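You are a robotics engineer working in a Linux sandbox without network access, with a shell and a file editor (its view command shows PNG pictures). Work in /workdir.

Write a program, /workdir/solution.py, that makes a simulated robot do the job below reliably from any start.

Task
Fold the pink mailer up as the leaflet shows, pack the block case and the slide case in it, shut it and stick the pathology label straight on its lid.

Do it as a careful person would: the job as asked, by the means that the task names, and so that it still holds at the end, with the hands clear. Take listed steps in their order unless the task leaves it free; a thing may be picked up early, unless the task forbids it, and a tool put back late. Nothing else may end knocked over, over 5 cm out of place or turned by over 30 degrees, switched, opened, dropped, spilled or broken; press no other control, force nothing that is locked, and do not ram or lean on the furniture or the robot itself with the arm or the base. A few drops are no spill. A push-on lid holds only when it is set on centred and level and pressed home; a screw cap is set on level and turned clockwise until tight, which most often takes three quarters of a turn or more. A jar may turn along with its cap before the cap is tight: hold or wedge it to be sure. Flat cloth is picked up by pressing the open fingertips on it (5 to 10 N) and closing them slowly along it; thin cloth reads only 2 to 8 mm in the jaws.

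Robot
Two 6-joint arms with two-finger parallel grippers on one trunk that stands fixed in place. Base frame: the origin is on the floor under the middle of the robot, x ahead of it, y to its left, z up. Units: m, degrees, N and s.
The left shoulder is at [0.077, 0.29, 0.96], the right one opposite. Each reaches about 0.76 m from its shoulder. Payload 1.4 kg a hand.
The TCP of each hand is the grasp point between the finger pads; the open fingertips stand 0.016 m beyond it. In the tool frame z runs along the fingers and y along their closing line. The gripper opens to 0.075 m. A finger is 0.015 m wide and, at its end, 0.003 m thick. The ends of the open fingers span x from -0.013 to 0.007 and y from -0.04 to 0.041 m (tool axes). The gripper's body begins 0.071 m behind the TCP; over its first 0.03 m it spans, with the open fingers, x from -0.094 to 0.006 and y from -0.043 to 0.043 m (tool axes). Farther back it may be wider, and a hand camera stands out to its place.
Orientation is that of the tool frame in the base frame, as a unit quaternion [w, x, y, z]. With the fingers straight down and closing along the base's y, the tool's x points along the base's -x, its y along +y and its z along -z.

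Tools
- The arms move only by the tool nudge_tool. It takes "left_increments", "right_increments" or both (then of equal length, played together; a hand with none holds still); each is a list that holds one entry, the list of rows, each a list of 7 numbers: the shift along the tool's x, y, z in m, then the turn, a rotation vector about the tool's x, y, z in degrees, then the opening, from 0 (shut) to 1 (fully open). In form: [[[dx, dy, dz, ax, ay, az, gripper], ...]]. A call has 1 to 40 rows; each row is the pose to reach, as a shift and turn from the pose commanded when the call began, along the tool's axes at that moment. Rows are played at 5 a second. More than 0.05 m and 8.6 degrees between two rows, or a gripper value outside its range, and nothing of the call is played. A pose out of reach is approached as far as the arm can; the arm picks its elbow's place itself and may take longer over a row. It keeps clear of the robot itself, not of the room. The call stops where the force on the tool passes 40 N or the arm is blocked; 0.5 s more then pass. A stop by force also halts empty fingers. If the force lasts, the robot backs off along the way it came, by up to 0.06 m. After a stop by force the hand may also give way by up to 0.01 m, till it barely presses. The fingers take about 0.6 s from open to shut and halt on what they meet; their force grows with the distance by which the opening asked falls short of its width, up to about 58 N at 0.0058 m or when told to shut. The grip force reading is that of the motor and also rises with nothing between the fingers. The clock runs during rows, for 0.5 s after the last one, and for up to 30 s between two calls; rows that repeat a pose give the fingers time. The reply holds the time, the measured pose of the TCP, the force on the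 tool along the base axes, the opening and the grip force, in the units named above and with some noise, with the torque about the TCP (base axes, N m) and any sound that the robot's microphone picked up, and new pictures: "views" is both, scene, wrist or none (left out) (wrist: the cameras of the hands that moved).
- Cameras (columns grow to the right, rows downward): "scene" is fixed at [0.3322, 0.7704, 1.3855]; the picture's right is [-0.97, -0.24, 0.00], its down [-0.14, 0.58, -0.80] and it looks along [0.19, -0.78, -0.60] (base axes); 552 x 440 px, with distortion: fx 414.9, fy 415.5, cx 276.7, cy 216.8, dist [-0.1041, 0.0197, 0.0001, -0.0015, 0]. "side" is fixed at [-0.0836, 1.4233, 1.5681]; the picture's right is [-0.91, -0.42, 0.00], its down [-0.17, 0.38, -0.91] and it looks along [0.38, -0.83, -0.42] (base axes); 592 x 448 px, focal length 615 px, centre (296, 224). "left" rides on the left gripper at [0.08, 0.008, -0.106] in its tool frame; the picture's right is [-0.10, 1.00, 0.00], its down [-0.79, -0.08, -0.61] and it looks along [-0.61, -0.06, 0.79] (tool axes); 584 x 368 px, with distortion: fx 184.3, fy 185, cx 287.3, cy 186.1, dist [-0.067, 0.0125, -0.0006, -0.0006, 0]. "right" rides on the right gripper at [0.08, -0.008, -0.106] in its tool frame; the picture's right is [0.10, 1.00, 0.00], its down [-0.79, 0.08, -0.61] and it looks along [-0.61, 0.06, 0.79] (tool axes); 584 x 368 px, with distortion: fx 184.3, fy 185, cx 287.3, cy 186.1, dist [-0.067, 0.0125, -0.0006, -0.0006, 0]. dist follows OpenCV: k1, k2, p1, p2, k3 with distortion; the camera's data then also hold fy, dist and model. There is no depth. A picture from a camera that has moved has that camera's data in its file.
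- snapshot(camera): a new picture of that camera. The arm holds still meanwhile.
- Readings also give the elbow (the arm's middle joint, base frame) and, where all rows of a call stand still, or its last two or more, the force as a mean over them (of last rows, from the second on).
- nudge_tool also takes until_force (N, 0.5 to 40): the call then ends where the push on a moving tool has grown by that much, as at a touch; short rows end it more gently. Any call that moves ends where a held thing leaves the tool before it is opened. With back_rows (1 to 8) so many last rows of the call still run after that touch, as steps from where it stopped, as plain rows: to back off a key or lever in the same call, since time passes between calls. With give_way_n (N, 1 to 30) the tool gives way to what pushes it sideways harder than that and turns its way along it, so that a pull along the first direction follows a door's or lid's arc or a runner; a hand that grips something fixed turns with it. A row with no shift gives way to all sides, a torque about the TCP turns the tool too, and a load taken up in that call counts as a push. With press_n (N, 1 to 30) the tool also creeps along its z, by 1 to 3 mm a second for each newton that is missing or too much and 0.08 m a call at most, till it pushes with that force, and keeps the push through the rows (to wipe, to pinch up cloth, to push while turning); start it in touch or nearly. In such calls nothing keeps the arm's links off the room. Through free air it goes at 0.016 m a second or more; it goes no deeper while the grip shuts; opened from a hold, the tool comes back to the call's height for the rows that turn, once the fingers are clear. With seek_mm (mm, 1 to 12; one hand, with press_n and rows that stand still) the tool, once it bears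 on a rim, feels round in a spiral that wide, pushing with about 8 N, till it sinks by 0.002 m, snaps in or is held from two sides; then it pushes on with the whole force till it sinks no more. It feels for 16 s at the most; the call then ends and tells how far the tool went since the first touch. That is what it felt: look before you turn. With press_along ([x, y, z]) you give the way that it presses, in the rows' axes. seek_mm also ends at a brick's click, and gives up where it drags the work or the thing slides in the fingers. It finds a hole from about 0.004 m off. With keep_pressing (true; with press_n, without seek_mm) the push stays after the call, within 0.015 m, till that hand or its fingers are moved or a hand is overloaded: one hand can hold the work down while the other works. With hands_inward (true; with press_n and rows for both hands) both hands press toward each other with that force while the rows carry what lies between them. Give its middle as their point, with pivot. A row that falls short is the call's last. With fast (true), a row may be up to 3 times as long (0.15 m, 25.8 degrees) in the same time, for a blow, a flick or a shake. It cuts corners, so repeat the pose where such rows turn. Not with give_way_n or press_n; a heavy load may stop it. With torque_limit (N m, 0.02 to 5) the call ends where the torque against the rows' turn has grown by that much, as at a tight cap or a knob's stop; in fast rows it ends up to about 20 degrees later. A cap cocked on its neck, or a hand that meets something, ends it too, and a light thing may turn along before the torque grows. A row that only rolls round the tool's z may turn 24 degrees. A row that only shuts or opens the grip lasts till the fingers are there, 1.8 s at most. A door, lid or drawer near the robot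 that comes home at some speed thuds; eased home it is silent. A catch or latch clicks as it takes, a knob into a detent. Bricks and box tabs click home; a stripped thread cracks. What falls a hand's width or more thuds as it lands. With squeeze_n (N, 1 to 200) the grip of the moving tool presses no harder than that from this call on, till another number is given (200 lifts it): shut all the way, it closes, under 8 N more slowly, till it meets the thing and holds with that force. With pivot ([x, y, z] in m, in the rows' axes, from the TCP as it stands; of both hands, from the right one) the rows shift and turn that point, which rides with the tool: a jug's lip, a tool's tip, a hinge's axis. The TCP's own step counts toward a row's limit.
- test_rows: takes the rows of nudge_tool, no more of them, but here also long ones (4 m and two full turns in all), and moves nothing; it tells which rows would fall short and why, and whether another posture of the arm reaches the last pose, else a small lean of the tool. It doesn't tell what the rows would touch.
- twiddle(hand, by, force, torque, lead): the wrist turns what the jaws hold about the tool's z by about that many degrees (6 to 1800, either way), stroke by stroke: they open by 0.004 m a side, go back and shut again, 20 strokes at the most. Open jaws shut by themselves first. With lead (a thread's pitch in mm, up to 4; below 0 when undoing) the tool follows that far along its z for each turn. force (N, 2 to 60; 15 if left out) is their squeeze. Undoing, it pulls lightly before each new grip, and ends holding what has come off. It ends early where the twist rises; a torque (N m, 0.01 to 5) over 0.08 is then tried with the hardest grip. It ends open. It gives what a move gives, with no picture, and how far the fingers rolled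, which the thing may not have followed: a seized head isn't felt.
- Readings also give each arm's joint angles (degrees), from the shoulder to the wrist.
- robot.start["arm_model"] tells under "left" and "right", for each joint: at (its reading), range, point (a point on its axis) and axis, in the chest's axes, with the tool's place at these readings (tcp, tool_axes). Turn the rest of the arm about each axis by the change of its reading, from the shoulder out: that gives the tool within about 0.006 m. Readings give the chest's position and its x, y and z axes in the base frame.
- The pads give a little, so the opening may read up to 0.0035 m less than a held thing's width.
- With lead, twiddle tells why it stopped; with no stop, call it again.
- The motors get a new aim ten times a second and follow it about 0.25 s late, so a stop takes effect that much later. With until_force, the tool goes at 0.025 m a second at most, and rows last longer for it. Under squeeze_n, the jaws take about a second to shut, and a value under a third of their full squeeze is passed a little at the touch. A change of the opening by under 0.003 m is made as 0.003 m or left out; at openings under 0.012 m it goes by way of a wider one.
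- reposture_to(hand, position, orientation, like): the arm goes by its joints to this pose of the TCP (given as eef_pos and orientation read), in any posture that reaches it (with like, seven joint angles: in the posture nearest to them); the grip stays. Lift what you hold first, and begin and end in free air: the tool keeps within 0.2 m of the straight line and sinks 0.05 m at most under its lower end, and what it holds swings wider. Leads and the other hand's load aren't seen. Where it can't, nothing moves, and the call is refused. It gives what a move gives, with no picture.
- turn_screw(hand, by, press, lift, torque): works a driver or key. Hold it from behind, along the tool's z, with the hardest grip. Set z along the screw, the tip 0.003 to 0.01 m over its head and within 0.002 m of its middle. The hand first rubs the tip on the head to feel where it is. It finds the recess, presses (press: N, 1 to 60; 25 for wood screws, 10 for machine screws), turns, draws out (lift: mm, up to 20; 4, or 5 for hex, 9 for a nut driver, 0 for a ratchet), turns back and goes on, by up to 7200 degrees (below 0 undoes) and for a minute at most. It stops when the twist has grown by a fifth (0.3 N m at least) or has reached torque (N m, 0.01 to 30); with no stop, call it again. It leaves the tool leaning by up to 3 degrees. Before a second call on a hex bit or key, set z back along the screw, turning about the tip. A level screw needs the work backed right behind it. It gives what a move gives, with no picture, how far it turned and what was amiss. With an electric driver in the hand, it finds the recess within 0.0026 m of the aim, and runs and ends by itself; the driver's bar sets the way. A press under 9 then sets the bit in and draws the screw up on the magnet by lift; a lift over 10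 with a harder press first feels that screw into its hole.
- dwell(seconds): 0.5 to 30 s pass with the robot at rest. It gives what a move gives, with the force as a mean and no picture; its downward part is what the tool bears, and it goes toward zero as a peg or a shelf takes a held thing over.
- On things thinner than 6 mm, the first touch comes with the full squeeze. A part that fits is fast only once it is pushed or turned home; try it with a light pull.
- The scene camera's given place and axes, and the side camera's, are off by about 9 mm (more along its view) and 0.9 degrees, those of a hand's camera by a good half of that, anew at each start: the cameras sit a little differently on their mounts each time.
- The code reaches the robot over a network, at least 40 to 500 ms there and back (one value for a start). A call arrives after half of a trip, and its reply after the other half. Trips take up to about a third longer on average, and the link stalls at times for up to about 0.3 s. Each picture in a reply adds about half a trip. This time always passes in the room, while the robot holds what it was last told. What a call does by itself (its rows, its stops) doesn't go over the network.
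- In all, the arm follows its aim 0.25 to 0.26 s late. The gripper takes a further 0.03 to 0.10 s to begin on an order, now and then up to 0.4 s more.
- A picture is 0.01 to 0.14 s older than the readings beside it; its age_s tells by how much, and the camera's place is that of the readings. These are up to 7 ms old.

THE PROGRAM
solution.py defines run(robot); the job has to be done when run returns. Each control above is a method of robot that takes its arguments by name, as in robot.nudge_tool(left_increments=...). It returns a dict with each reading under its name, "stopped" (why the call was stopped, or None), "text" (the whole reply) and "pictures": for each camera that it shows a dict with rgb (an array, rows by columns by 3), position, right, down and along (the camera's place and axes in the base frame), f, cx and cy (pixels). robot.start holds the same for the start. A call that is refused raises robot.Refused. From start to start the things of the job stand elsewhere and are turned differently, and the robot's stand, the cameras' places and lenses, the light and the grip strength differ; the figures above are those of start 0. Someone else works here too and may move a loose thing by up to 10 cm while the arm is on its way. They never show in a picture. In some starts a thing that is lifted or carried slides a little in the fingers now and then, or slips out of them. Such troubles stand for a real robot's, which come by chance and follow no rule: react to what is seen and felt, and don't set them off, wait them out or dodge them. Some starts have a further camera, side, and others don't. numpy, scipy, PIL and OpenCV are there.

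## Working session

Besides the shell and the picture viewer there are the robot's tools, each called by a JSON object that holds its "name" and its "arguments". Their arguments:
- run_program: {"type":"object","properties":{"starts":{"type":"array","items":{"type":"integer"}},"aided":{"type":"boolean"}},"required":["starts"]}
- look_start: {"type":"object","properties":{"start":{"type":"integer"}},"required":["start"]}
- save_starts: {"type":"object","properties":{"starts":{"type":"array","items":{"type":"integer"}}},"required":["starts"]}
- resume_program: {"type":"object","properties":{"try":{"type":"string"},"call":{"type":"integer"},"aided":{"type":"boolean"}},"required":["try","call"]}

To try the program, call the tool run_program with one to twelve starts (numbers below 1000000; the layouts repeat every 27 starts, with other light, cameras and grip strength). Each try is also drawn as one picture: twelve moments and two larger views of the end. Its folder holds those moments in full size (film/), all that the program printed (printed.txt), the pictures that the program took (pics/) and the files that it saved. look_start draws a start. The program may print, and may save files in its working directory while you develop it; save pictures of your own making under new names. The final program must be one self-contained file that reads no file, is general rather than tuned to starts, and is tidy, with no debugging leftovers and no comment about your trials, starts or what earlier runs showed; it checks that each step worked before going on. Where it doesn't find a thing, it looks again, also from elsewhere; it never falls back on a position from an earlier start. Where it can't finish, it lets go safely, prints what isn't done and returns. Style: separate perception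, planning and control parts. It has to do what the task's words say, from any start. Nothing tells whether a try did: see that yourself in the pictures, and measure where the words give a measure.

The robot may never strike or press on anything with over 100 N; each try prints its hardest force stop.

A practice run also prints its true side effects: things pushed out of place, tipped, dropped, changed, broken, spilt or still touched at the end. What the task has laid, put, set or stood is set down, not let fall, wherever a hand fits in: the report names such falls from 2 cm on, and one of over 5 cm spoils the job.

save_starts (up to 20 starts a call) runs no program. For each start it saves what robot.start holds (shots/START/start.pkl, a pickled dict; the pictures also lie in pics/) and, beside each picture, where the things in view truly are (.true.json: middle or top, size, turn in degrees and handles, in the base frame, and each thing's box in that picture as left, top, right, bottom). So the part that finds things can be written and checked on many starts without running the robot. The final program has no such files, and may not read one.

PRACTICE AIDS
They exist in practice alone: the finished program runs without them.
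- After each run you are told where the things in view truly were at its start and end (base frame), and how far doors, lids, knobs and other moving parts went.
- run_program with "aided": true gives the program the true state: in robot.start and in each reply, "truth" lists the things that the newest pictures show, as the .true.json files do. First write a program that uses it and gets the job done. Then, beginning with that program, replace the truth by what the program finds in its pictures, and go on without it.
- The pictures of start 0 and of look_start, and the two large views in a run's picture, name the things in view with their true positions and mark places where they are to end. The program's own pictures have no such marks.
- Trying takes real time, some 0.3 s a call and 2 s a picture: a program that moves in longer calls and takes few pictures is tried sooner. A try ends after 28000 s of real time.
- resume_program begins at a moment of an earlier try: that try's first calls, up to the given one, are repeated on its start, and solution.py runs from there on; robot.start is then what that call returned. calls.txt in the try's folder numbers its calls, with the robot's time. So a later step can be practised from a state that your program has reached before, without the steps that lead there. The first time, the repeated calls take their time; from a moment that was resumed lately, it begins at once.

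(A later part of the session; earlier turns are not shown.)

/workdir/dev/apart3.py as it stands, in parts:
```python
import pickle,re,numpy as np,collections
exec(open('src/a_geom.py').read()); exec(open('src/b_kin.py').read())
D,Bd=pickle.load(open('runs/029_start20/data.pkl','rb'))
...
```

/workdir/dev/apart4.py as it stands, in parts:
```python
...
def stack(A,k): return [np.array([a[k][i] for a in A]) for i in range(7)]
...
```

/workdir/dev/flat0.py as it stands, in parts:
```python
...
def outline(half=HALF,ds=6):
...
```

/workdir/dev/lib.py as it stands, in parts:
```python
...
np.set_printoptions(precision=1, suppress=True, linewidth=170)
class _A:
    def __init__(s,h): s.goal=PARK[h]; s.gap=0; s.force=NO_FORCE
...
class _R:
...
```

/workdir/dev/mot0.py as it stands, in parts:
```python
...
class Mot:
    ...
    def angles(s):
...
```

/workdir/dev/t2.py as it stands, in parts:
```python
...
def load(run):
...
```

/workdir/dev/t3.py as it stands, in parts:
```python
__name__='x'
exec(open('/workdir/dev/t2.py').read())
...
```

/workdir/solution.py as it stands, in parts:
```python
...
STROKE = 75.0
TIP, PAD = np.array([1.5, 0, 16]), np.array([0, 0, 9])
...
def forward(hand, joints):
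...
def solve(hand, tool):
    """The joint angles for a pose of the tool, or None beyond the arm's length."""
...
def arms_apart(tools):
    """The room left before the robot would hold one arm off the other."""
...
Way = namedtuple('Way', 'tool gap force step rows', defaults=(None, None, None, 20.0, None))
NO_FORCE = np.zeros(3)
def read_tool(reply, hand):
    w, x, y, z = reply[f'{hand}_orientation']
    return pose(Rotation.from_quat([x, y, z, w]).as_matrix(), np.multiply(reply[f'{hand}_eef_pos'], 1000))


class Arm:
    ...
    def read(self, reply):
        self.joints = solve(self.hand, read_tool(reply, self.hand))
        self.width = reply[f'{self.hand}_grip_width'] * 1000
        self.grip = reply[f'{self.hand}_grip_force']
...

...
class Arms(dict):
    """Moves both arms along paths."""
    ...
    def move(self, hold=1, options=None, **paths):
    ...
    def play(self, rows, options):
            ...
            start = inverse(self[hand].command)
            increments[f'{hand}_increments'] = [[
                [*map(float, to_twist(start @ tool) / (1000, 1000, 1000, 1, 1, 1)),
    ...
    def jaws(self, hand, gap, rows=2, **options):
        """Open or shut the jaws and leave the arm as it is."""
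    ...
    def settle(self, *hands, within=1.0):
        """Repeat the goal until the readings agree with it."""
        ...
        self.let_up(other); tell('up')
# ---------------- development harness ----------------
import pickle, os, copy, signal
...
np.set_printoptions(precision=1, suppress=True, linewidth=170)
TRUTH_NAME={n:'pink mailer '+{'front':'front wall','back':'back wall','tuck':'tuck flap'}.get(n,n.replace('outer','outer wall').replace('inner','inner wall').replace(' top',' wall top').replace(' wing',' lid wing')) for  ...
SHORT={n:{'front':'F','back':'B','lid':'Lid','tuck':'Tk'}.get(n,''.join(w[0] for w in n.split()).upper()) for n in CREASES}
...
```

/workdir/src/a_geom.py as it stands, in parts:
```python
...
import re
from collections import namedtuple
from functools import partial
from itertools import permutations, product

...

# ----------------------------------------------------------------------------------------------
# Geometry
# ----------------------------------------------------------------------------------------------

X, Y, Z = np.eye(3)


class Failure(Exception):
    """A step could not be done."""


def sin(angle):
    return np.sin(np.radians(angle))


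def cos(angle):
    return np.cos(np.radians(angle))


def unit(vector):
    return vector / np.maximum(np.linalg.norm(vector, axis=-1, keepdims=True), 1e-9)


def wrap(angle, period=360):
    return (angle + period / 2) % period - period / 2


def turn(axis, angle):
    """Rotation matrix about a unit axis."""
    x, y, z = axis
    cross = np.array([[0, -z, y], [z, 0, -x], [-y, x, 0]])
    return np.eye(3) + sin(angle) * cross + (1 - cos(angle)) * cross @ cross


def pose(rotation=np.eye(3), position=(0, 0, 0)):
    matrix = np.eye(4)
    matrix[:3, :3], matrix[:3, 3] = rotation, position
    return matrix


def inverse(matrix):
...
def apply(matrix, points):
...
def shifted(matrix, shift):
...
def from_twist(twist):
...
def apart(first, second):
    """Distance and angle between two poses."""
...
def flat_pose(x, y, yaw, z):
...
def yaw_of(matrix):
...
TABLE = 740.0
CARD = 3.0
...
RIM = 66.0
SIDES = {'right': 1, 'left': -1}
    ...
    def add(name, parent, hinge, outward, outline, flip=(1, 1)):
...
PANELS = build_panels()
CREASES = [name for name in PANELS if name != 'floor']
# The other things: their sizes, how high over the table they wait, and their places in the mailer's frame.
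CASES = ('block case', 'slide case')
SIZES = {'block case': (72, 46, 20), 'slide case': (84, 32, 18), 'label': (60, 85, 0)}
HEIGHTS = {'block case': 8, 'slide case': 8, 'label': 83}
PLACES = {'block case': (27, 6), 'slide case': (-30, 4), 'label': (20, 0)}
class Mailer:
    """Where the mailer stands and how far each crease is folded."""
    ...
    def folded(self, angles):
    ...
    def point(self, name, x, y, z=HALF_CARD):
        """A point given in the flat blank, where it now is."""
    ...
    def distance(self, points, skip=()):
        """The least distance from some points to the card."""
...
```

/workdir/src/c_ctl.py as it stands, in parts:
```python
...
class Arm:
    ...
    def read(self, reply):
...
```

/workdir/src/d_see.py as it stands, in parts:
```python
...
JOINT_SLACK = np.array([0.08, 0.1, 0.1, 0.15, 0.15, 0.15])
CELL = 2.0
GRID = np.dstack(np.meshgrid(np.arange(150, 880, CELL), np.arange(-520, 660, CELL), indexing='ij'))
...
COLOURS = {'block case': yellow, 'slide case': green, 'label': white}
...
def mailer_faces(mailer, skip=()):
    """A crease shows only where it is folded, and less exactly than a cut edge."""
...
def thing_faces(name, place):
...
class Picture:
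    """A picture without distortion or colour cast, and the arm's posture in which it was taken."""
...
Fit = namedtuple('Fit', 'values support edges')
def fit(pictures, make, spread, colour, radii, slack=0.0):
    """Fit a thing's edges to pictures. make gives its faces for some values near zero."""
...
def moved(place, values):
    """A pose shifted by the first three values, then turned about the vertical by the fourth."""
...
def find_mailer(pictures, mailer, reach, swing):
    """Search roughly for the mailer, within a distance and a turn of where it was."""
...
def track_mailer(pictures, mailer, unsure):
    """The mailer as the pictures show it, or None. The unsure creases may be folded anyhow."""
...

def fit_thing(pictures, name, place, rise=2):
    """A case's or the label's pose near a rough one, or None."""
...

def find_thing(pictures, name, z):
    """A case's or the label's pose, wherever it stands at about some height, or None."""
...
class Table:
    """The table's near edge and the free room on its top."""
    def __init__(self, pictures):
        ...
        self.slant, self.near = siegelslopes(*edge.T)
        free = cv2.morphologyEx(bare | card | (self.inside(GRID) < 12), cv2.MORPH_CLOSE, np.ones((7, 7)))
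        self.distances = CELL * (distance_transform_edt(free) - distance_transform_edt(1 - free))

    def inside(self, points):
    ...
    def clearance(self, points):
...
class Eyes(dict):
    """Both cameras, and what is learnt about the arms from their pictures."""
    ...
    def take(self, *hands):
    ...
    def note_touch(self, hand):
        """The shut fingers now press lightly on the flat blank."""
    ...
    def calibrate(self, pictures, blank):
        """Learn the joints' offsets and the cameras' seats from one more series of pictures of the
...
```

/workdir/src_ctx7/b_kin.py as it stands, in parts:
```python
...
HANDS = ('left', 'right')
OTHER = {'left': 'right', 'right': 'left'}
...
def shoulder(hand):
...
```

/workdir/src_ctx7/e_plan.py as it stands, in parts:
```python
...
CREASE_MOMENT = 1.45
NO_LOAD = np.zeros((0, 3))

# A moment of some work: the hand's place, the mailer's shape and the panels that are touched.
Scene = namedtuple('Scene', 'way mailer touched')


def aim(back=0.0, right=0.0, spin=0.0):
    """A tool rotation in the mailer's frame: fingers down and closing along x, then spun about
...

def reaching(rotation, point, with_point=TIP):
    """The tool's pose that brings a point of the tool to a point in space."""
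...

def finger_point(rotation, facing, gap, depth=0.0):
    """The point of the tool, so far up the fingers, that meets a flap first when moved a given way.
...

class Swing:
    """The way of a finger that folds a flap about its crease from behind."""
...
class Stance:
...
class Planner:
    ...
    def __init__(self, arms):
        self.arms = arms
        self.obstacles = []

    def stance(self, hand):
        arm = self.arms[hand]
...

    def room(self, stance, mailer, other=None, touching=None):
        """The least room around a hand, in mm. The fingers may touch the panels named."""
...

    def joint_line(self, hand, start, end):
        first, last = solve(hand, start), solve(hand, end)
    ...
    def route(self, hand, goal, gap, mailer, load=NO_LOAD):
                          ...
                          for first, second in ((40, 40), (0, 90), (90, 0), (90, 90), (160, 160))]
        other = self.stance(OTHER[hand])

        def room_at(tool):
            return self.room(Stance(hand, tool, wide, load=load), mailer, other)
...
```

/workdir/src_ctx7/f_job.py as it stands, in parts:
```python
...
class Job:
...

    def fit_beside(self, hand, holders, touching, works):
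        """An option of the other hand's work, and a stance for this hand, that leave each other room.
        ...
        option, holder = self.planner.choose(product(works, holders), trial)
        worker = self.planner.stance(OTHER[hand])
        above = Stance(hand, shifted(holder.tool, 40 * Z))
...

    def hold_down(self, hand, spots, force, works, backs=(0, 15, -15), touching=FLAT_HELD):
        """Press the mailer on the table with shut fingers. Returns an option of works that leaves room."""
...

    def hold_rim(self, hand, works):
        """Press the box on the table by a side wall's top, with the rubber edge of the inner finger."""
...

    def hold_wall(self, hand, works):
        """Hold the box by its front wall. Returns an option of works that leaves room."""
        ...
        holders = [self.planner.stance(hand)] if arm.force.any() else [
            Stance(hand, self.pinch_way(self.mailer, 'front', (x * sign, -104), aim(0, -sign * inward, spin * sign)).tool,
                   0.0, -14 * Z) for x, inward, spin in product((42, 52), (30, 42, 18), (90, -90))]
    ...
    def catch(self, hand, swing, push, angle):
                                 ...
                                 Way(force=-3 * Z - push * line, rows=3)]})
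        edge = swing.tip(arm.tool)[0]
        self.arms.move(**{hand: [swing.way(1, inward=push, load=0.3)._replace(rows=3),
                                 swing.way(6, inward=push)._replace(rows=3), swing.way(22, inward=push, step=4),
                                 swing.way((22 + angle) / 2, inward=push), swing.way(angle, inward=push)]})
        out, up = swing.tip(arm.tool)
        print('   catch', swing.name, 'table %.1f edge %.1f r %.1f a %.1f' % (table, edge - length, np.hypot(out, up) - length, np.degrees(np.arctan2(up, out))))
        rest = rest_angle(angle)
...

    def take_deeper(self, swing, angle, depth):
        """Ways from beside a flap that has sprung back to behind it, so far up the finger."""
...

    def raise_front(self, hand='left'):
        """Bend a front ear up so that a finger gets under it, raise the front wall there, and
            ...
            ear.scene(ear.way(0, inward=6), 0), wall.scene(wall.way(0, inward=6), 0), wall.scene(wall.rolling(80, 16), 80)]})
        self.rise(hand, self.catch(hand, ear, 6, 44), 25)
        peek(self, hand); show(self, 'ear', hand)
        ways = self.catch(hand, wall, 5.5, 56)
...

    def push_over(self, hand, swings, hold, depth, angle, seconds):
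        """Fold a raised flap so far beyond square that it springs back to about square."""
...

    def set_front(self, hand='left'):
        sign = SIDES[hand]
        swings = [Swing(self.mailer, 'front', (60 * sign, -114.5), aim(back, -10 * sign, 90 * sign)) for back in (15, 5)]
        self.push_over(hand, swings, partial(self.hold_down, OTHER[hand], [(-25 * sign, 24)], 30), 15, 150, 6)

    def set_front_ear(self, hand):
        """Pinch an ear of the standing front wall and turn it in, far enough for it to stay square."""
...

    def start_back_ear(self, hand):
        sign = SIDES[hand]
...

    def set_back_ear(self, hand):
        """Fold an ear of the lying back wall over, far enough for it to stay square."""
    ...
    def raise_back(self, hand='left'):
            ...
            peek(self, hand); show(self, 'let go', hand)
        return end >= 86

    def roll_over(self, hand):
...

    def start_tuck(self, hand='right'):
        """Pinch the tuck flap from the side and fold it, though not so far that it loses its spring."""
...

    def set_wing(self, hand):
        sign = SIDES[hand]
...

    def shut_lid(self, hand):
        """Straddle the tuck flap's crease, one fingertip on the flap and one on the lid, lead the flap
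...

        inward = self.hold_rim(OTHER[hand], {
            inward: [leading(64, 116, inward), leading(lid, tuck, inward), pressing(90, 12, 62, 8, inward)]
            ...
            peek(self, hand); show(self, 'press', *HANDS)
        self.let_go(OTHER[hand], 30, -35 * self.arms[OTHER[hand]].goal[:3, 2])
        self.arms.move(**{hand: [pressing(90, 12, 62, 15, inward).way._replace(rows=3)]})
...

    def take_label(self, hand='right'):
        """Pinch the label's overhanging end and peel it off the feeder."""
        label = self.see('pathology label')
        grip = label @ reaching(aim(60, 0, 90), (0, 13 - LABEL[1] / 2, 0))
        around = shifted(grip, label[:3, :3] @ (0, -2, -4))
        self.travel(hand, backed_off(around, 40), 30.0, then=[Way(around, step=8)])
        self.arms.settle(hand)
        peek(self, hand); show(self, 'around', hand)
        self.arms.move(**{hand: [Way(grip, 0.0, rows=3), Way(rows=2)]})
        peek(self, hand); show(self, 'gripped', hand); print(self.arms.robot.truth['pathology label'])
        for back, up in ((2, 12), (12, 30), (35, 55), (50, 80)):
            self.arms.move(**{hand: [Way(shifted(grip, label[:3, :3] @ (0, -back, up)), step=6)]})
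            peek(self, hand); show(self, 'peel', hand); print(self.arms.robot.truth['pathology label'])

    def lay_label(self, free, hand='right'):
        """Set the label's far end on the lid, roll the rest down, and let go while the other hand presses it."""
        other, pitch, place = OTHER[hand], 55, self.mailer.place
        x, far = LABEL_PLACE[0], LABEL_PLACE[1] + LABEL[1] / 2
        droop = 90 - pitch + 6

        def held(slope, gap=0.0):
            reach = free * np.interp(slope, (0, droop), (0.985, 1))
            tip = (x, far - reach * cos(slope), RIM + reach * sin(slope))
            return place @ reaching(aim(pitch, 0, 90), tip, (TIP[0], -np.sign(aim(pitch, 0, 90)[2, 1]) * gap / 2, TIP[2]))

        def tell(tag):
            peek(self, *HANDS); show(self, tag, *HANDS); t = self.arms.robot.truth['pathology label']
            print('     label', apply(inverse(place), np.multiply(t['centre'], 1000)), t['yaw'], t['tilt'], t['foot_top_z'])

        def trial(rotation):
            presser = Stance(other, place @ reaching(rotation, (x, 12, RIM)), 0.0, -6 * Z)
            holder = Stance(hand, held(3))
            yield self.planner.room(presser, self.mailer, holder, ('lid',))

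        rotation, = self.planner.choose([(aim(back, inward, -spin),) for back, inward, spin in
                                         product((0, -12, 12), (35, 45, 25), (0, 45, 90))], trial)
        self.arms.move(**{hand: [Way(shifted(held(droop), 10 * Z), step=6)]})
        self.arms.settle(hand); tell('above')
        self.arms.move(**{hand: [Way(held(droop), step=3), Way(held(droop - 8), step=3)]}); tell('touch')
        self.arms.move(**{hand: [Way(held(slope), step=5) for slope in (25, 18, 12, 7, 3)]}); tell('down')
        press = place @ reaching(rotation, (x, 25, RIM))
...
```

```bash
cd /workdir && grep -h "== checkpoint\|free\|let go\|released\|raised" runs/03[89]_start20/printed.txt runs/04[1-9]_start20/printed.txt runs/052_start20/printed.txt | sed -e 's/[LR]\[.*M(/M(/' | cut -c1-190; for r in 041 042 044 046; do echo "--- $r"; sed -n '/^def run/,$p' runs/${r}_start20/solution.py; done
```

```text
24 64s free M(410 65 1|-92 t0) F=49 LFE=-4
== checkpoint raised call 24 64s M(410 65 1|-92 t0) F=49 LFE=-4
35 91s released M(410 65 1|-92 t0) F=85 RFE=-9 LFE=-5
== checkpoint front call 35 91s M(410 65 1|-92 t0) F=85 RFE=-9 LFE=-5
46 116s free M(408 60 1|-88 t0) F=85 RFE=-9 LFE=3
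52 129s free M(408 60 1|-88 t0) F=85 RFE=-9 LFE=3? LBE=15
63 149s released M(408 60 1|-88 t0) F=85 RFE=-9 LFE=3 LBE=95
69 166s free M(408 61 1|-88 t0) F=85 RFE=-9 LFE=3 LBE=95 LT=10
== checkpoint left call 69 166s M(408 61 1|-88 t0) F=85 RFE=-9 LFE=3 LBE=95 LT=10
79 194s free M(408 61 1|-88 t0) F=85 LBE=95 LT=10
86 211s free M(408 61 1|-88 t0) F=85 RBE=18 LBE=95 LT=10
97 236s released M(408 61 1|-88 t0) F=85 RBE=93 LBE=95 LT=10
104 259s free M(408 61 1|-88 t0) F=85 RBE=93 RT=8 LBE=95 LT=10
== checkpoint right call 104 259s M(408 61 1|-88 t0) F=85 RBE=93 RT=8 LBE=95 LT=10
44 125s free M(409 65 1|-91 t0) F=82 RFE=-9 LFE=93
51 141s free M(409 65 1|-91 t0) F=82 RFE=-9 LFE=93 LBE=16
62 162s released M(409 65 1|-91 t0) F=82 RFE=-9 LFE=93 LBE=94
== checkpoint left call 62 162s M(409 65 1|-91 t0) F=82 RFE=-9 LFE=93 LBE=94
72 199s free M(407 65 1|-92 t0) F=82 RFE=95 LFE=93 LBE=94
79 218s free M(407 65 1|-92 t0) F=82 RFE=95 RBE=15 LFE=93 LBE=94
90 238s released M(407 65 1|-92 t0) F=82 RFE=95 RBE=94 LFE=93 LBE=94
== checkpoint right call 90 238s M(407 65 1|-92 t0) F=82 RFE=95 RBE=94 LFE=93 LBE=94
96 255s free M(407 65 1|-92 t0) F=82 RFE=95 RBE=94 RO=10 RT=6 LFE=93 LBE=94
== checkpoint side call 96 255s M(407 65 1|-92 t0) F=82 RFE=95 RBE=94 RO=10 RT=6 LFE=93 LBE=94
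106 272s raised M(391 73 2|-95 t0) F=82 B=51 RFE=95 RBE=94 RO=10? RT=6? LFE=93 LBE=98
109 280s let go M(390 74 22|-96 t24) F=82 B=24 RFE=95 RBE=94 RO=10? RT=6? LFE=93 LBE=94
117 293s raised M(372 83 2|-106 t0) F=82 B=62 RFE=95 RBE=94 RO=10? RT=6? LFE=93 LBE=86
== checkpoint back call 117 293s M(372 83 2|-106 t0) F=82 B=62 RFE=95 RBE=94 RO=10? RT=6? LFE=93 LBE=86
107 278s raised M(407 65 1|-92 t0) F=82? B=55 RFE=95 RBE=94 RT=6 LFE=93 LBE=94
110 286s let go M(407 65 2|-92 t0) F=82? B=26 RFE=95 RBE=94 RT=6 LFE=93 LBE=94
117 298s raised M(407 65 1|-92 t0) F=82? B=86 RFE=95 RBE=94 RT=6 LFE=93 LBE=76
== checkpoint back call 117 298s M(407 65 1|-92 t0) F=82? B=86 RFE=95 RBE=94 RT=6 LFE=93 LBE=76
== checkpoint rolled call 134 328s M(407 66 1|-92 t0) F=83 B=86? RFE=90 RBE=90 RO=90 RT=69 RI=111 LFE=93 LBE=77
136 332s let go M(407 66 2|-92 t0) F=83 B=81 RFE=90 RBE=90 RO=90 RT=69 RI=111 LFE=94 LBE=77
141 349s free M(407 63 1|-92 t0) F=83 B=81 RFE=90 RBE=90 RO=90 RT=69 RI=111 LFE=94? LBE=77? LO=12
== checkpoint side call 141 349s M(407 63 1|-92 t0) F=83 B=81 RFE=90 RBE=90 RO=90 RT=69 RI=111 LFE=94? LBE=77? LO=12
== checkpoint box call 156 373s M(407 62 1|-92 t0) F=83 B=81? RFE=90 RBE=90 RO=90 RT=69 RI=111 LFE=90 LBE=90 LO=90 LT=68 LI=112
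158 376s free M(407 62 1|-92 t0) F=83 B=81? RFE=90 RBE=90 RO=90 RT=69 RI=111 LFE=89 LBE=88 LO=51 LT=44 LI=64
160 380s free M(377 50 36|-94 t21) F=83 B=81? RFE=89 RBE=89 RO=89 RT=63 RI=94 LFE=89 LBE=88 LO=50 LT=44 LI=64
== checkpoint free call 160 380s M(377 50 36|-94 t21) F=83 B=81? RFE=89 RBE=89 RO=89 RT=63 RI=94 LFE=89 LBE=88 LO=50 LT=44 LI=64
== checkpoint tried call 149 359s M(407 66 1|-92 t0) F=88 B=87 RFE=90 RBE=90 RO=90 RT=84 RI=96 LFE=93 LBE=77
152 364s let go M(407 66 2|-92 t0) F=88 B=87 RFE=90 RBE=90 RO=90 RT=85 RI=96 LFE=94 LBE=77
157 382s free M(407 66 1|-92 t0) F=88 B=87 RFE=90 RBE=90 RO=90 RT=85 RI=96 LFE=94? LBE=77? LO=10 LT=5
== checkpoint side call 157 382s M(407 66 1|-92 t0) F=88 B=87 RFE=90 RBE=90 RO=90 RT=85 RI=96 LFE=94? LBE=77? LO=10 LT=5
== checkpoint box call 167 403s M(408 66 1|-92 t0) F=89 B=87? RFE=90 RBE=90 RO=90 RT=85 RI=95 LFE=90 LBE=90 LO=90 LT=80 LI=101
169 406s free M(408 66 1|-92 t0) F=89 B=88 RFE=90 RBE=90 RO=90 RT=85 RI=95 LFE=89 LBE=90? LO=90 LT=79 LI=100
171 410s free M(408 65 1|-92 t0) F=89 B=88? RFE=90 RBE=89 RO=90 RT=84 RI=95 LFE=90 LBE=90? LO=90 LT=79 LI=100
== checkpoint free call 174 416s M(408 65 1|-92 t0) F=89 B=89 RFE=90 RBE=89? RO=90? RT=84 RI=95? LFE=90 LBE=90? LO=90 LT=79 LI=100
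== checkpoint packed call 194 471s M(410 91 1|-82 t0) F=90 B=89 RFE=90? RBE=89? RO=90 RT=84 RI=95 LFE=90 LBE=90? LO=90 LT=79 LI=100
209 509s free M(410 91 1|-82 t0) F=90 B=89 Tk=45 RFE=90? RBE=89? RO=90? RT=84? RI=95 LFE=90 LBE=90 LO=90 LT=79 LI=100
== checkpoint tuck call 209 509s M(410 91 1|-82 t0) F=90 B=89 Tk=45 RFE=90? RBE=89? RO=90? RT=84? RI=95 LFE=90 LBE=90 LO=90 LT=79 LI=100
221 537s released M(404 93 1|-83 t0) F=90 B=91 Lid=2? Tk=45? RFE=90? RBE=90 RO=90 RT=84 RI=95 RW=25 LFE=90 LBE=90 LO=90 LT=79 LI=100
== checkpoint rwing call 221 537s M(404 93 1|-83 t0) F=90 B=91 Lid=2? Tk=45? RFE=90? RBE=90 RO=90 RT=84 RI=95 RW=25 LFE=90 LBE=90 LO=90 LT=79 LI=100
239 586s released M(406 92 1|-85 t0) F=90 B=89 Lid=-4? Tk=43? RFE=90? RBE=90? RO=90 RT=84 RI=95 RW=25 LFE=90 LBE=90? LO=90 LT=79 LI=100 LW=87
== checkpoint lwing call 239 586s M(406 92 1|-85 t0) F=90 B=89 Lid=-4? Tk=43? RFE=90? RBE=90? RO=90 RT=84 RI=95 RW=25 LFE=90 LBE=90? LO=90 LT=79 LI=100 LW=87
== checkpoint in call 254 629s M(406 92 1|-84 t0) F=90 B=91 Lid=13 Tk=63 RFE=90? RBE=90? RO=90 RT=88 RI=91 RW=21? LFE=90 LBE=90? LO=90? LT=79 LI=100 LW=87
268 657s free M(453 89 1|-82 t0) F=90 B=91? Lid=21 Tk=62 RFE=90? RBE=90? RO=90 RT=92 RI=87 RW=20 LFE=90 LBE=90? LO=90? LT=79 LI=100 LW=87
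== checkpoint shut call 271 671s M(453 89 1|-82 t0) F=90 B=90 Lid=20 Tk=62 RFE=90? RBE=90? RO=90 RT=92 RI=87 RW=20 LFE=90 LBE=90? LO=90? LT=79 LI=100? LW=87
== checkpoint packed call 195 474s M(408 65 1|-92 t0) F=89 B=89 RFE=90? RBE=89? RO=90 RT=84 RI=95 LFE=90? LBE=90? LO=90 LT=79 LI=100
211 514s free M(408 65 1|-92 t0) F=90 B=89 Tk=44 RFE=90? RBE=89? RO=90? RT=84? RI=95 LFE=90 LBE=90? LO=90 LT=79 LI=100
== checkpoint tuck call 211 514s M(408 65 1|-92 t0) F=90 B=89 Tk=44 RFE=90? RBE=89? RO=90? RT=84? RI=95 LFE=90 LBE=90? LO=90 LT=79 LI=100
223 542s released M(405 69 3|-93 t1) F=91 B=91 Lid=4 Tk=44? RFE=90? RBE=89? RO=90 RT=84 RI=95 RW=43 LFE=90? LBE=90? LO=90 LT=79 LI=100
== checkpoint rwing call 223 542s M(405 69 3|-93 t1) F=91 B=91 Lid=4 Tk=44? RFE=90? RBE=89? RO=90 RT=84 RI=95 RW=43 LFE=90? LBE=90? LO=90 LT=79 LI=100
222 538s released M(409 66 1|-91 t0) F=90 B=89 Tk=44? RFE=90? RBE=89? RO=90 RT=84 RI=95 RW=95 LFE=90? LBE=90? LO=90 LT=79 LI=100
== checkpoint rwing call 222 538s M(409 66 1|-91 t0) F=90 B=89 Tk=44? RFE=90? RBE=89? RO=90 RT=84 RI=95 RW=95 LFE=90? LBE=90? LO=90 LT=79 LI=100
241 594s released M(409 66 2|-92 t0) F=90 B=89 Tk=44 RFE=90? RBE=89? RO=90 RT=84 RI=95 RW=95 LFE=90? LBE=90? LO=90 LT=79 LI=100 LW=101
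== checkpoint lwing call 241 594s M(409 66 2|-92 t0) F=90 B=89 Tk=44 RFE=90? RBE=89? RO=90 RT=84 RI=95 RW=95 LFE=90? LBE=90? LO=90 LT=79 LI=100 LW=101
== checkpoint in call 260 635s M(409 66 1|-92 t0) F=90 B=91? Lid=22 Tk=62? RFE=90? RBE=89? RO=90 RT=84 RI=95 RW=95 LFE=90 LBE=90? LO=90 LT=79 LI=100 LW=101
276 657s free M(408 65 2|-91 t0) F=89 B=91 Lid=92 Tk=88 RFE=89? RBE=89? RO=90 RT=95 RI=84 RW=95 LFE=90? LBE=90? LO=90? LT=79 LI=100 LW=101
278 659s free M(408 65 2|-91 t0) F=89 B=91 Lid=92 Tk=88 RFE=89? RBE=89? RO=90 RT=95 RI=84 RW=95 LFE=90? LBE=90? LO=90? LT=79 LI=100 LW=101
== checkpoint shut call 280 671s M(408 65 2|-91 t0) F=89 B=91 Lid=92 Tk=88 RFE=89? RBE=89? RO=90 RT=95 RI=84 RW=95 LFE=90? LBE=90? LO=90? LT=79 LI=100 LW=101
--- 041
def run(robot):
    job=Job(Spy(robot)); restore(job,'039_start20/ck_side')
    job.let_up('left'); job.park('left'); job.raise_back(); job.assume(back=30); job.raise_back(); job.assume(back=86,left_back_ear=76); checkpoint(job,'back')
    job.let_up('right'); peek(job,'right'); show(job,'alone','left'); job.roll_over('right'); checkpoint(job,'rolled')
--- 042
def run(robot):
    job=Job(Spy(robot)); restore(job,'041_start20/ck_back')
    job.let_up('right'); peek(job,'right'); job.roll_over('right'); job.assume(right_outer=90,right_top=90,right_inner=90); checkpoint(job,'rolled')
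    job.let_go('left',18,job.turned((-10,-25,50))); peek(job,'left'); show(job,'let go','left'); job.assume(left_back_ear=85)
    job.start_side('left'); job.assume(left_outer=10,left_top=6); checkpoint(job,'side')
    job.roll_over('left'); checkpoint(job,'box')
    for hand in HANDS: job.let_go(hand,24,-65*job.arms[hand].goal[:3,2]); peek(job,hand); show(job,'free',hand)
    checkpoint(job,'free')
--- 044
def run(robot):
    job=Job(Spy(robot)); restore(job,'043_start20/ck_tried'); A=job.arms
    A.move(options={'squeeze_n': 200}, right=[Way(A['right'].tool, force=-16 * Z, rows=3)]); job.look()
    job.let_go('left',18,job.turned((-10,-25,50))); peek(job,'left'); show(job,'let go','left'); job.assume(left_back_ear=85)
    job.start_side('left'); job.assume(left_outer=10,left_top=6); checkpoint(job,'side')
    job.roll_over('left'); job.lock_side('left'); job.assume(left_outer=90,left_top=85,left_inner=95); checkpoint(job,'box')
    for hand in HANDS: job.let_go(hand,24,-80*job.arms[hand].goal[:3,2]); peek(job,hand); show(job,'free',hand)
    job.park('left'); job.park('right'); peek(job,'scene'); checkpoint(job,'free')
    t=job.arms.robot.truth['pathology label']; L=flat_pose(t['centre'][0]*1e3,t['centre'][1]*1e3,t['yaw'],823); data=[]
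    for back,spin,right,tip in ((25,0,0,(0,-90,50)),(55,0,0,(0,-70,10)),(70,90,0,(0,-75,0)),(70,90,0,(-50,-75,0)),(45,0,-35,(60,-60,20))):
        job.travel('right',reaching(L[:3,:3]@aim(back,right,spin),apply(L,tip)),75.)
        r=job.arms.robot.snapshot(camera='right'); data.append((r['pictures']['right'],A['right'].tool,A['right'].joints))
    pickle.dump(data,open('data.pkl','wb'))
--- 046
def run(robot):
    job=Job(Spy(robot)); restore(job,'044_start20/ck_side'); A=job.arms
    job.roll_over('left'); job.lock_side('left'); job.assume(left_outer=90,left_top=85,left_inner=95); checkpoint(job,'box')
    for hand in HANDS: job.let_go(hand,24,-80*job.arms[hand].goal[:3,2]); peek(job,hand); show(job,'free',hand)
    job.park('left'); job.park('right'); peek(job,'scene'); checkpoint(job,'free')
    t=job.arms.robot.truth['pathology label']; L=flat_pose(t['centre'][0]*1e3,t['centre'][1]*1e3,t['yaw'],823); data=[]
    for back,spin,right,tip in ((25,0,0,(0,-90,50)),(55,0,0,(0,-70,10)),(70,90,0,(0,-75,0)),(70,90,0,(-50,-75,0)),(45,0,-35,(60,-60,20))):
        job.travel('right',reaching(L[:3,:3]@aim(back,right,spin),apply(L,tip)),75.)
        r=job.arms.robot.snapshot(camera='right'); data.append((r['pictures']['right'],A['right'].tool,A['right'].joints))
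    pickle.dump(data,open('data.pkl','wb'))
```

```bash
cd /workdir && python3 - <<'EOF'
p='src/e_plan.py'; s=open(p).read()
s=s.replace('''NO_LOAD = np.zeros((0, 3))
''','''NO_LOAD = np.zeros((0, 3))
SQUARE = -90
WISHED = np.array([405, 45])
PRESS_SPOTS = [('lid', 0, 165), ('tuck', 0, 242), ('back', 0, 83), ('front', 0, -80), ('floor', 0, 0)] + [
    (f'{side} {name}', sign * x, y) for side, sign in SIDES.items()
    for name, x, y in (('inner', 184, 0), ('outer', 115, 0), ('front ear', 102, -80), ('back ear', 102, 80), ('wing', 95, 170))]
''')
s=s.replace('''def finger_point(''','''def viewpoint(rotation, target, distance):
    """The tool's pose from which its camera has a point, so far off, well clear of the fingers."""
    return reaching(rotation, target, np.array([80 - distance * sin(14), 0, distance * cos(14) - 106]))


def finger_point(''',1)
s=s.replace('''class Swing:''','''def footprint(mailer):
    """Points along the edges of the card that lies low, in the mailer's frame."""
    points = np.vstack([apply(frame, np.pad(sheet.points[::4], ((0, 0), (0, 1))))
                        for frame, sheet, _ in mailer_faces(Mailer(pose(), mailer.angles))])
    return points[points[:, 2] < 60]


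def placed(points, places):
    """Where points lie on the table for each (x, y, yaw)."""
    places = np.asarray(places, float)[..., None]
    spots = (points[:, 0] + 1j * points[:, 1]) * np.exp(1j * np.radians(places[..., 2, :]))
    return np.stack([spots.real + places[..., 0, :], spots.imag + places[..., 1, :]], -1)


def place_of(mailer):
    return np.r_[mailer.place[:2, 3], yaw_of(mailer.place)]


def working_room(table, mailer, places):
    """For each place, the room that is left for the mailer and for the fingers that lift its flaps."""
    landings = [(0, -130 if mailer.angles['front'] < 25 else -60, 0)]
    landings += [(232 * sign, -35, 0) for side, sign in SIDES.items() if mailer.angles[f'{side} outer'] < 45]
    clear = table.clearance(placed(np.vstack([footprint(mailer), landings]), places)).min(-1) - 5
    return np.minimum(clear, table.inside(placed(np.array(landings), places)).min(-1))


def working_place(table, mailer):
    """The place nearest to the arms' middle that has room to work, or else the roomiest."""
    places = np.array(list(product(WISHED[0] + np.arange(0, 160, 5), WISHED[1] + np.arange(0, 240, 5), [SQUARE])))
    lack = np.maximum(8 - working_room(table, mailer, places), 0)
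    return places[np.argmin(np.linalg.norm(places[:, :2] - WISHED, axis=1) + 20 * lack)]


def next_stop(table, mailer, target):
    """The first stop on a way that slides and turns the blank to a target, clear of other things."""
    start, points, balance = place_of(mailer), footprint(mailer), np.array([[0, 45.0]])
    clear = min(12, table.clearance(placed(points, start)).min())
    inside = min(60, table.inside(placed(balance, start)).min())
    short = wrap(target[2] - start[2])
    ways = [np.array([start, (*target[:2], start[2] + short)])]
    for swing, x, y, shares in product((short, short - np.copysign(360, short)), range(340, 560, 20), range(-20, 360, 20),
                                       ((0, 1), (0.5, 0.5))):
        ways.append(np.array([start, *((x, y, start[2] + share * swing) for share in shares), (*target[:2], start[2] + swing)]))

    def lengths(way):
        return np.linalg.norm(np.diff(way, axis=0) * (1, 1, 2.5), axis=1)

    def cost(way):
        places = np.vstack([np.linspace(a, b, int(length / 20) + 2) for a, b, length in zip(way, way[1:], lengths(way))])
        lack = max(clear - table.clearance(placed(points, places)).min(), inside - table.inside(placed(balance, places)).min(), 0)
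        return lengths(way).sum() + 50 * (lengths(way) > 12).sum() + 60 * lack

    way = min(ways, key=cost)
    return next((stop for stop, length in zip(way[1:], lengths(way)) if length > 12), way[-1])


class Swing:''',1)
a=s.index("    def room(self"); b=s.index("    def joint_line")
s=s[:a]+'''    def rooms(self, stance, mailer, other, touching):
        if stance.joint_room < -6:
            return [stance.joint_room - 20]
        cloud, fingers = stance.cloud, 2 * len(FINGER_CLOUD)
        rooms = [3 * stance.joint_room, off_trunk(stance.hand, stance.command),
                 mailer.distance(stance.centres[-7:]) - 20, stance.room_beside(other or self.stance(OTHER[stance.hand]))]
        if touching is None:
            rooms += [cloud[:, 2].min() - mailer.place[2, 3], mailer.distance(cloud)]
        else:
            rooms += [cloud[fingers:, 2].min() - mailer.place[2, 3], mailer.distance(cloud[fingers:]),
                      2 * mailer.distance(cloud[:fingers][SHANK], touching) + 3]
        return rooms + [(abs(apply(inverse(place), cloud)) - half_size).max(1).min()
                        for place, half_size in self.obstacles.values()]

    def room(self, stance, mailer, other=None, touching=None):
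        """The least room around a hand, in mm. The fingers may touch the panels named."""
        return min(self.rooms(stance, mailer, other, touching))

    def choose(self, options, trial, enough=14):
        """The first option with room enough in all that trial yields for it, else the roomiest."""
        most, best = -np.inf, None
        for option in options:
            least = np.inf
            for room in trial(*option):
                least = min(least, room)
                if least <= most:
                    break
            else:
                most, best = least, option
            if most >= enough:
                break
        if most < 0:
            raise Failure('there is no room for the hands')
        return best

    def stroke(self, table, mailer, stop):
        """Both hands' poses, row by row, to drag the blank toward a stop as far as they can."""
        start, z = place_of(mailer), mailer.place[2, 3]
        spots = [np.array([x, y, CARD]) for name, x, y in PRESS_SPOTS if mailer.point(name, x, y)[2] < z + CARD]

        def moment(share, lean, *pair):
            place = flat_pose(*(start + share * (stop - start)), z)
            return place, {hand: reaching(turn(Z, SQUARE) @ aim(20, -SIDES[hand] * lean), apply(place, spot))
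                           for hand, spot in zip(HANDS, pair)}

        def worth(share, lean, *pair):
            tips = placed(np.array(pair), np.linspace(start, start + share * (stop - start), 5))
            if table.inside(tips).min() < 18 or (tips[:, 0, 1] - tips[:, 1, 1]).min() < 90:
                return 0
            stretch = np.linalg.norm(tips - [shoulder(hand)[:2] for hand in HANDS], axis=2).max()
            return 400 + 200 * share + min(np.linalg.norm(pair[0] - pair[1]), 300) - 0.5 * stretch - lean

        def trial(share, *option):
            for part in (0, share, share / 2):
                place, tools = moment(part, *option)
                left, right = (Stance(hand, shifted(tool, 5 * Z)) for hand, tool in tools.items())
                yield min(self.room(one, Mailer(place, mailer.angles), other, PANELS) for one, other in ((left, right), (right, left)))

        most = min(1, 65 / (abs(stop[2] - start[2]) + 1))
        options = [(share * most, lean, *pair) for share, lean, pair in product((1, 0.7, 0.4), (20, 38), permutations(spots, 2))]
        options = sorted((option for option in options if worth(*option)), key=lambda option: -worth(*option))
        share, *option = self.choose(options[:150], trial, enough=10)
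        count = int(share * np.linalg.norm((stop - start) * (1, 1, 3)) / 9) + 3
        return [moment(part, *option)[1] for part in np.linspace(0, share, count)]

'''+s[b:]
s=s.replace("        self.obstacles = []\n","        self.obstacles = {}\n")
s=s.replace('''        other = self.stance(OTHER[hand])

        def room_at''','''        detours += [[backed_off(arm.goal, 60), *detour] for detour in detours[:5]
                    if joint_room(hand, backed_off(arm.goal, 60)) > 0]
        other = self.stance(OTHER[hand])

        def room_at''')
open(p,'w').write(s)

p='src/d_see.py'; s=open(p).read()
s=s.replace("free = cv2.morphologyEx(bare | card | (self.inside(GRID) < 12), cv2.MORPH_CLOSE, np.ones((7, 7)))\n","free = cv2.morphologyEx(bare | card | (self.inside(GRID) < 12), cv2.MORPH_CLOSE, np.ones((7, 7)))\n        free[GRID[..., 0] < 170] = 0\n")
open(p,'w').write(s)

# ---------------- job
import re
p='src/f_job.py'; s=open(p).read()
s=re.sub(r"\n *peek\(self[^\n]*","",s)
s=re.sub(r"\n *show\(self[^\n]*","",s)
s=re.sub(r"; show\(self[^\n]*","",s)
s=re.sub(r"\n *print\([^\n]*","",s)
open(p,'w').write(s)
EOF
grep -n "print\|show(\|peek(" src/f_job.py | head
```

```text
(no output)
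```

```bash
cd /workdir && python3 - <<'EOF'
import re
p='src/f_job.py'; s=open(p).read()
def cut(name):
    """text of a method"""
    m=re.search(r"    def %s\(.*?(?=\n    def |\Z)"%name,s,re.S); return m.group(0).rstrip('\n')+'\n\n'
def sub(t,a,b):
    assert a in t,(a,t); return t.replace(a,b)
head='''# ----------------------------------------------------------------------------------------------
# Skills
# ----------------------------------------------------------------------------------------------

# Ways to hold a camera, each as (back, inward, spin), and for the survey with the fingertips' place.
SURVEY_VIEWS = (((0, 0, 0), (300, -130, 990)), ((15, 35, -55), (420, -70, 930)), ((10, 10, 90), (480, -250, 950)))
STUDY_VIEWS = (((0, 30, 0), (-30, -60, 70)), ((0, 10, 90), (0, -90, 70)), ((45, 10, 30), (-40, -40, 90)),
               ((15, 15, -60), (30, -110, 80)), ((10, 40, 60), (-30, -120, 100)))
LOW_VIEWS = ((15, 25, 20), (25, 35, 45), (5, 15, 0), (15, 45, 0), (30, 10, -20), (35, 45, 20))
SIDE_VIEWS = ((40, 35, 0), (30, 50, 30), (45, 15, 0), (55, 45, 0))
TOP_VIEWS = ((5, 10, 90), (12, 20, 70), (15, 0, 0), (20, 30, 45))


class Skills:
    """What the hands and cameras can do, and what is known of the things."""

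    def __init__(self, robot):
        self.arms = Arms(robot)
        self.eyes = Eyes(self.arms)
        self.planner = Planner(self.arms)
        self.mailer = Mailer(flat_pose(450, 100, SQUARE, TABLE))
        self.table = None
        self.things = {}

'''
body=cut('turned')+cut('travel')+cut('park')+'''    def make_way(self, hand, tool):
        """Park the other hand if it is idle and in the way of a pose."""
        other = self.planner.stance(OTHER[hand])
        if not other.force.any() and min(Stance(hand, shifted(tool, rise * Z)).room_beside(other) for rise in (0, 40)) < 20:
            self.park(OTHER[hand])

'''+cut('let_up')+'''    def let_go(self, hand, gap, away=None):
        """Ease off, open the jaws and leave, along the fingers unless told otherwise."""
        goal = self.arms[hand].goal
        self.arms.move(hold=0, **{hand: [Way(force=NO_FORCE, rows=2), Way(gap=gap, rows=1), Way(rows=1),
                                         Way(backed_off(goal, 45) if away is None else shifted(goal, away), step=14)]})

'''+cut('rise')+'''    def withdraw(self):
        """Let go of whatever is touched and bring both hands to rest."""
        for hand, arm in self.arms.items():
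            if self.planner.room(self.planner.stance(hand), self.mailer) < 15:
                with suppress(Failure):
                    self.let_go(hand, max(arm.gap, 20))
        for hand in (*HANDS, HANDS[0]):
            with suppress(Failure):
                self.park(hand)

    def visit(self, hand, tools):
        """Bring a hand to each of some poses that it can get to."""
        for tool in tools:
            with suppress(Failure):
                if joint_room(hand, tool) > 3:
                    self.make_way(hand, tool)
                    if self.planner.room(Stance(hand, tool, self.arms[hand].gap), self.mailer) > 8:
                        self.travel(hand, tool, self.arms[hand].gap)
                        yield

    def pictures_from(self, views, origin):
        pictures = []
        for hand, sign in SIDES.items():
            tools = [reaching(facing(hand, *view), origin + np.multiply(tip, (1, sign, 1))) for view, tip in views]
            for _ in self.visit(hand, tools):
                pictures += self.eyes.take(hand)
            self.park(hand)
        return pictures

    def survey(self):
        """Find the blank, the free room on the table and the other things."""
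        self.withdraw()
        for origin in ((0, 40, 0), (-30, 90, -30), (30, -20, 30)):
            pictures = self.pictures_from(SURVEY_VIEWS, np.array(origin))
            blank = self.eyes.calibrate(pictures, find_mailer(pictures, self.mailer, 280, 180))
            if blank:
                self.mailer, self.survey_pictures = blank, pictures
                return self.map_table()
        raise Failure('the mailer was not found')

    def map_table(self):
        self.table = Table(self.survey_pictures)
        for name in SIZES:
            self.note(name, find_thing(self.survey_pictures, name, self.mailer.place[2, 3] + HEIGHTS[name]))

    def study(self):
        """Look at the blank closely from many sides, to learn where the fingertips truly are."""
        pictures = self.pictures_from(STUDY_VIEWS, self.mailer.place[:3, 3])
        blank = self.eyes.calibrate(pictures, self.mailer)
        if not blank:
            raise Failure('the pictures of the blank disagree')
        self.mailer = blank
        self.map_table()

    def note(self, name, place):
        if place is not None:
            self.things[name] = place
            self.planner.avoid(name, place)

    def glance(self, hands=HANDS, unsure=()):
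        """See the mailer from where the hands are. Returns whether that worked."""
        seen = track_mailer(self.eyes.take(*hands), self.mailer, unsure)
        self.mailer = seen or self.mailer
        return seen is not None

    def look(self, hand, expected=()):
        """See where the mailer stands and whether some creases are folded as expected."""
        self.mailer = self.mailer.folded(dict(expected))
        middles = [self.mailer.point(name, *PANELS[name].outline.mean(0)) for name in ('floor', *expected)]
        views, distance = (SIDE_VIEWS, 310) if self.mailer.angles['back'] > 40 else (LOW_VIEWS, 240)
        tools = [viewpoint(facing(hand, *view), np.mean(middles, 0), distance) for view in views]
        if not any(self.glance(unsure=list(expected)) for _ in self.visit(hand, tools)):
            raise Failure('the mailer is not to be seen')

    def spot(self, name, hand='right'):
        """Look for a case or the label: from where the hand is, where it was, and then all about."""
        z = self.mailer.place[2, 3] + HEIGHTS[name]
        targets = [place[:3, 3] for key, place in self.things.items() if key == name]
        targets += [np.array([x, y, z]) for x, y in ((500, -200), (630, -230), (450, -50), (450, -340))]
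        tools = [viewpoint(facing(hand, *view), target, 250) for view in ((20, 0, 0), (10, 10, 90)) for target in targets]
        for _ in chain([None], self.visit(hand, tools)):
            place = find_thing(self.eyes.take(hand), name, z)
            if place is not None:
                self.note(name, place)
                return place
        raise Failure(f'the {name} was not found')

    def hover(self, name, above, gap, hand='right'):
        """Go to a pose that is given in a thing's frame, until it is seen to stay where it was."""
        place = self.things[name] if name in self.things else self.spot(name)
        for _ in range(3):
            self.travel(hand, place @ above(place), gap)
            before, place = place, self.spot(name)
            if apart(place @ above(place), self.arms[hand].tool)[0] < 14:
                return place
        raise Failure(f'the {name} does not stay in place')

'''
t=cut('fit_beside')
t=t[:t.index("        worker = self.planner.stance")]+"        self.make_way(hand, holder.tool)\n        return option, holder\n\n"
body+=t+cut('hold_down')+cut('hold_rim')+cut('hold_wall')
body+=sub(sub(cut('catch'),"        edge = swing.tip(arm.tool)[0]\n",""),"        out, up = swing.tip(arm.tool)\n","")
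body+=cut('take_deeper')+cut('pinch_way')+cut('bend')+cut('push_over')+cut('follow')
open('src/f_skills.py','w').write(head+body+'\n')

job='''# ----------------------------------------------------------------------------------------------
# The job
# ----------------------------------------------------------------------------------------------


class Job(Skills):
    def __init__(self, robot):
        super().__init__(robot)
        self.done = set()

    def is_placed(self):
        place, target = place_of(self.mailer), working_place(self.table, self.mailer)
        room, best = working_room(self.table, self.mailer, [place, target])
        return np.linalg.norm((place - target)[:2]) < 25 and abs(wrap(place[2] - SQUARE)) < 6 and room >= min(0, best - 6)

    def slide(self, force=4.0):
        """Drag the blank toward its working place under the shut fingers of both hands."""
        for hand, arm in self.arms.items():
            if arm.force.any():
                self.let_up(hand)
        start = self.mailer.place
        stop = next_stop(self.table, self.mailer, working_place(self.table, self.mailer))
        end, rows = self.planner.stroke(self.table, self.mailer, stop)
        self.make_way('left', rows[0]['left'])
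        for hand, tool in rows[0].items():
            self.travel(hand, shifted(tool, 25 * Z), 0.0)
        if not self.glance() or max(apart(start, self.mailer.place)) > 12:
            return self.look('left')
        self.arms.move(**{hand: [Way(tool, step=7), Way(force=-force * Z, rows=2)] for hand, tool in rows[0].items()})
        for hand in HANDS:
            self.eyes.note_touch(hand)
        self.arms.move(**{hand: [Way(after[hand], force=force * (0.6 * unit((after[hand] - before[hand])[:3, 3]) - Z), rows=1)
                                 for before, after in zip(rows, rows[1:])] for hand in HANDS})
        self.arms.move(**{hand: [Way(arm.tool, force=-force * Z, rows=1), Way(force=NO_FORCE, rows=2),
                                 Way(shifted(arm.tool, 45 * Z))] for hand, arm in self.arms.items()})
        self.mailer = Mailer(end, self.mailer.angles)
        if not self.glance():
            self.look('left')

'''
t=cut('raise_front')
t=sub(t,'''        self.rise(hand, self.catch(hand, ear, 6, 44), 25)
''','''        if self.mailer.angles[name] < 9:
            self.rise(hand, self.catch(hand, ear, 6, 44), 25)
            return self.look(hand, {name: 17})
''')
job+=t.rstrip('\n')+"\n        self.look(hand, {'front': 48, name: -3})\n\n"
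job+=cut('set_front').rstrip('\n')+"\n        self.look(hand, {'front': 86})\n\n"
job+=cut('set_front_ear').rstrip('\n')+"\n        self.look(hand, {name: 94})\n\n"
job+=cut('start_back_ear').rstrip('\n')+"\n        self.look(hand, {swing.name: 17})\n\n"
job+=cut('set_back_ear').rstrip('\n')+"\n        self.look(hand, {f'{hand} back ear': 94})\n\n"
job+=cut('start_side').rstrip('\n')+"\n        self.look(hand, {swing.name: 10, f'{hand} top': 5})\n\n"
t=cut('raise_back')
t=sub(t,"        return end >= 86\n","        self.mailer = scene(end if end >= 86 else rest_angle(end), lean).mailer\n        return end >= 86\n")
job+=t+cut('roll_over')
t=cut('lock_side')
t=sub(t,"                    return\n","""                    self.mailer = self.mailer.folded({f'{hand} outer': 90, f'{hand} top': 86, f'{hand} inner': 94, 'front': 89,
                                                      'back': 88, f'{hand} front ear': 90, f'{hand} back ear': 90})
                    return self.done.add(f'{hand} side')
""")
job+=t+'''    def close_right(self):
        """Hold the back wall up with the left hand while the right side is rolled over its ear."""
        if not any(self.raise_back() for _ in range(3)):
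            raise Failure('the back wall does not come up')
        self.let_up('right')
        self.look('right', {'back': 86})
        if self.mailer.angles['back'] < 75:
            raise Failure('the back wall has slipped')
        self.roll_over('right')
        self.lock_side('right')
        self.let_go('left', 18, self.turned((-10, -25, 50)))

    def close_left(self):
        self.roll_over('left')
        self.lock_side('left')
        for hand in HANDS:
            self.let_go(hand, 24, -80 * self.arms[hand].goal[:3, 2])
        self.look('left', {'left outer': 90, 'right outer': 90})

    def pack(self, name, hand='right'):
        """Take a case by its long sides and set it down on the box's floor."""
        arm, width = self.arms[hand], SIZES[name][1]
        home = self.mailer.place @ pose(turn(Z, -90), (*PLACES[name], CARD))

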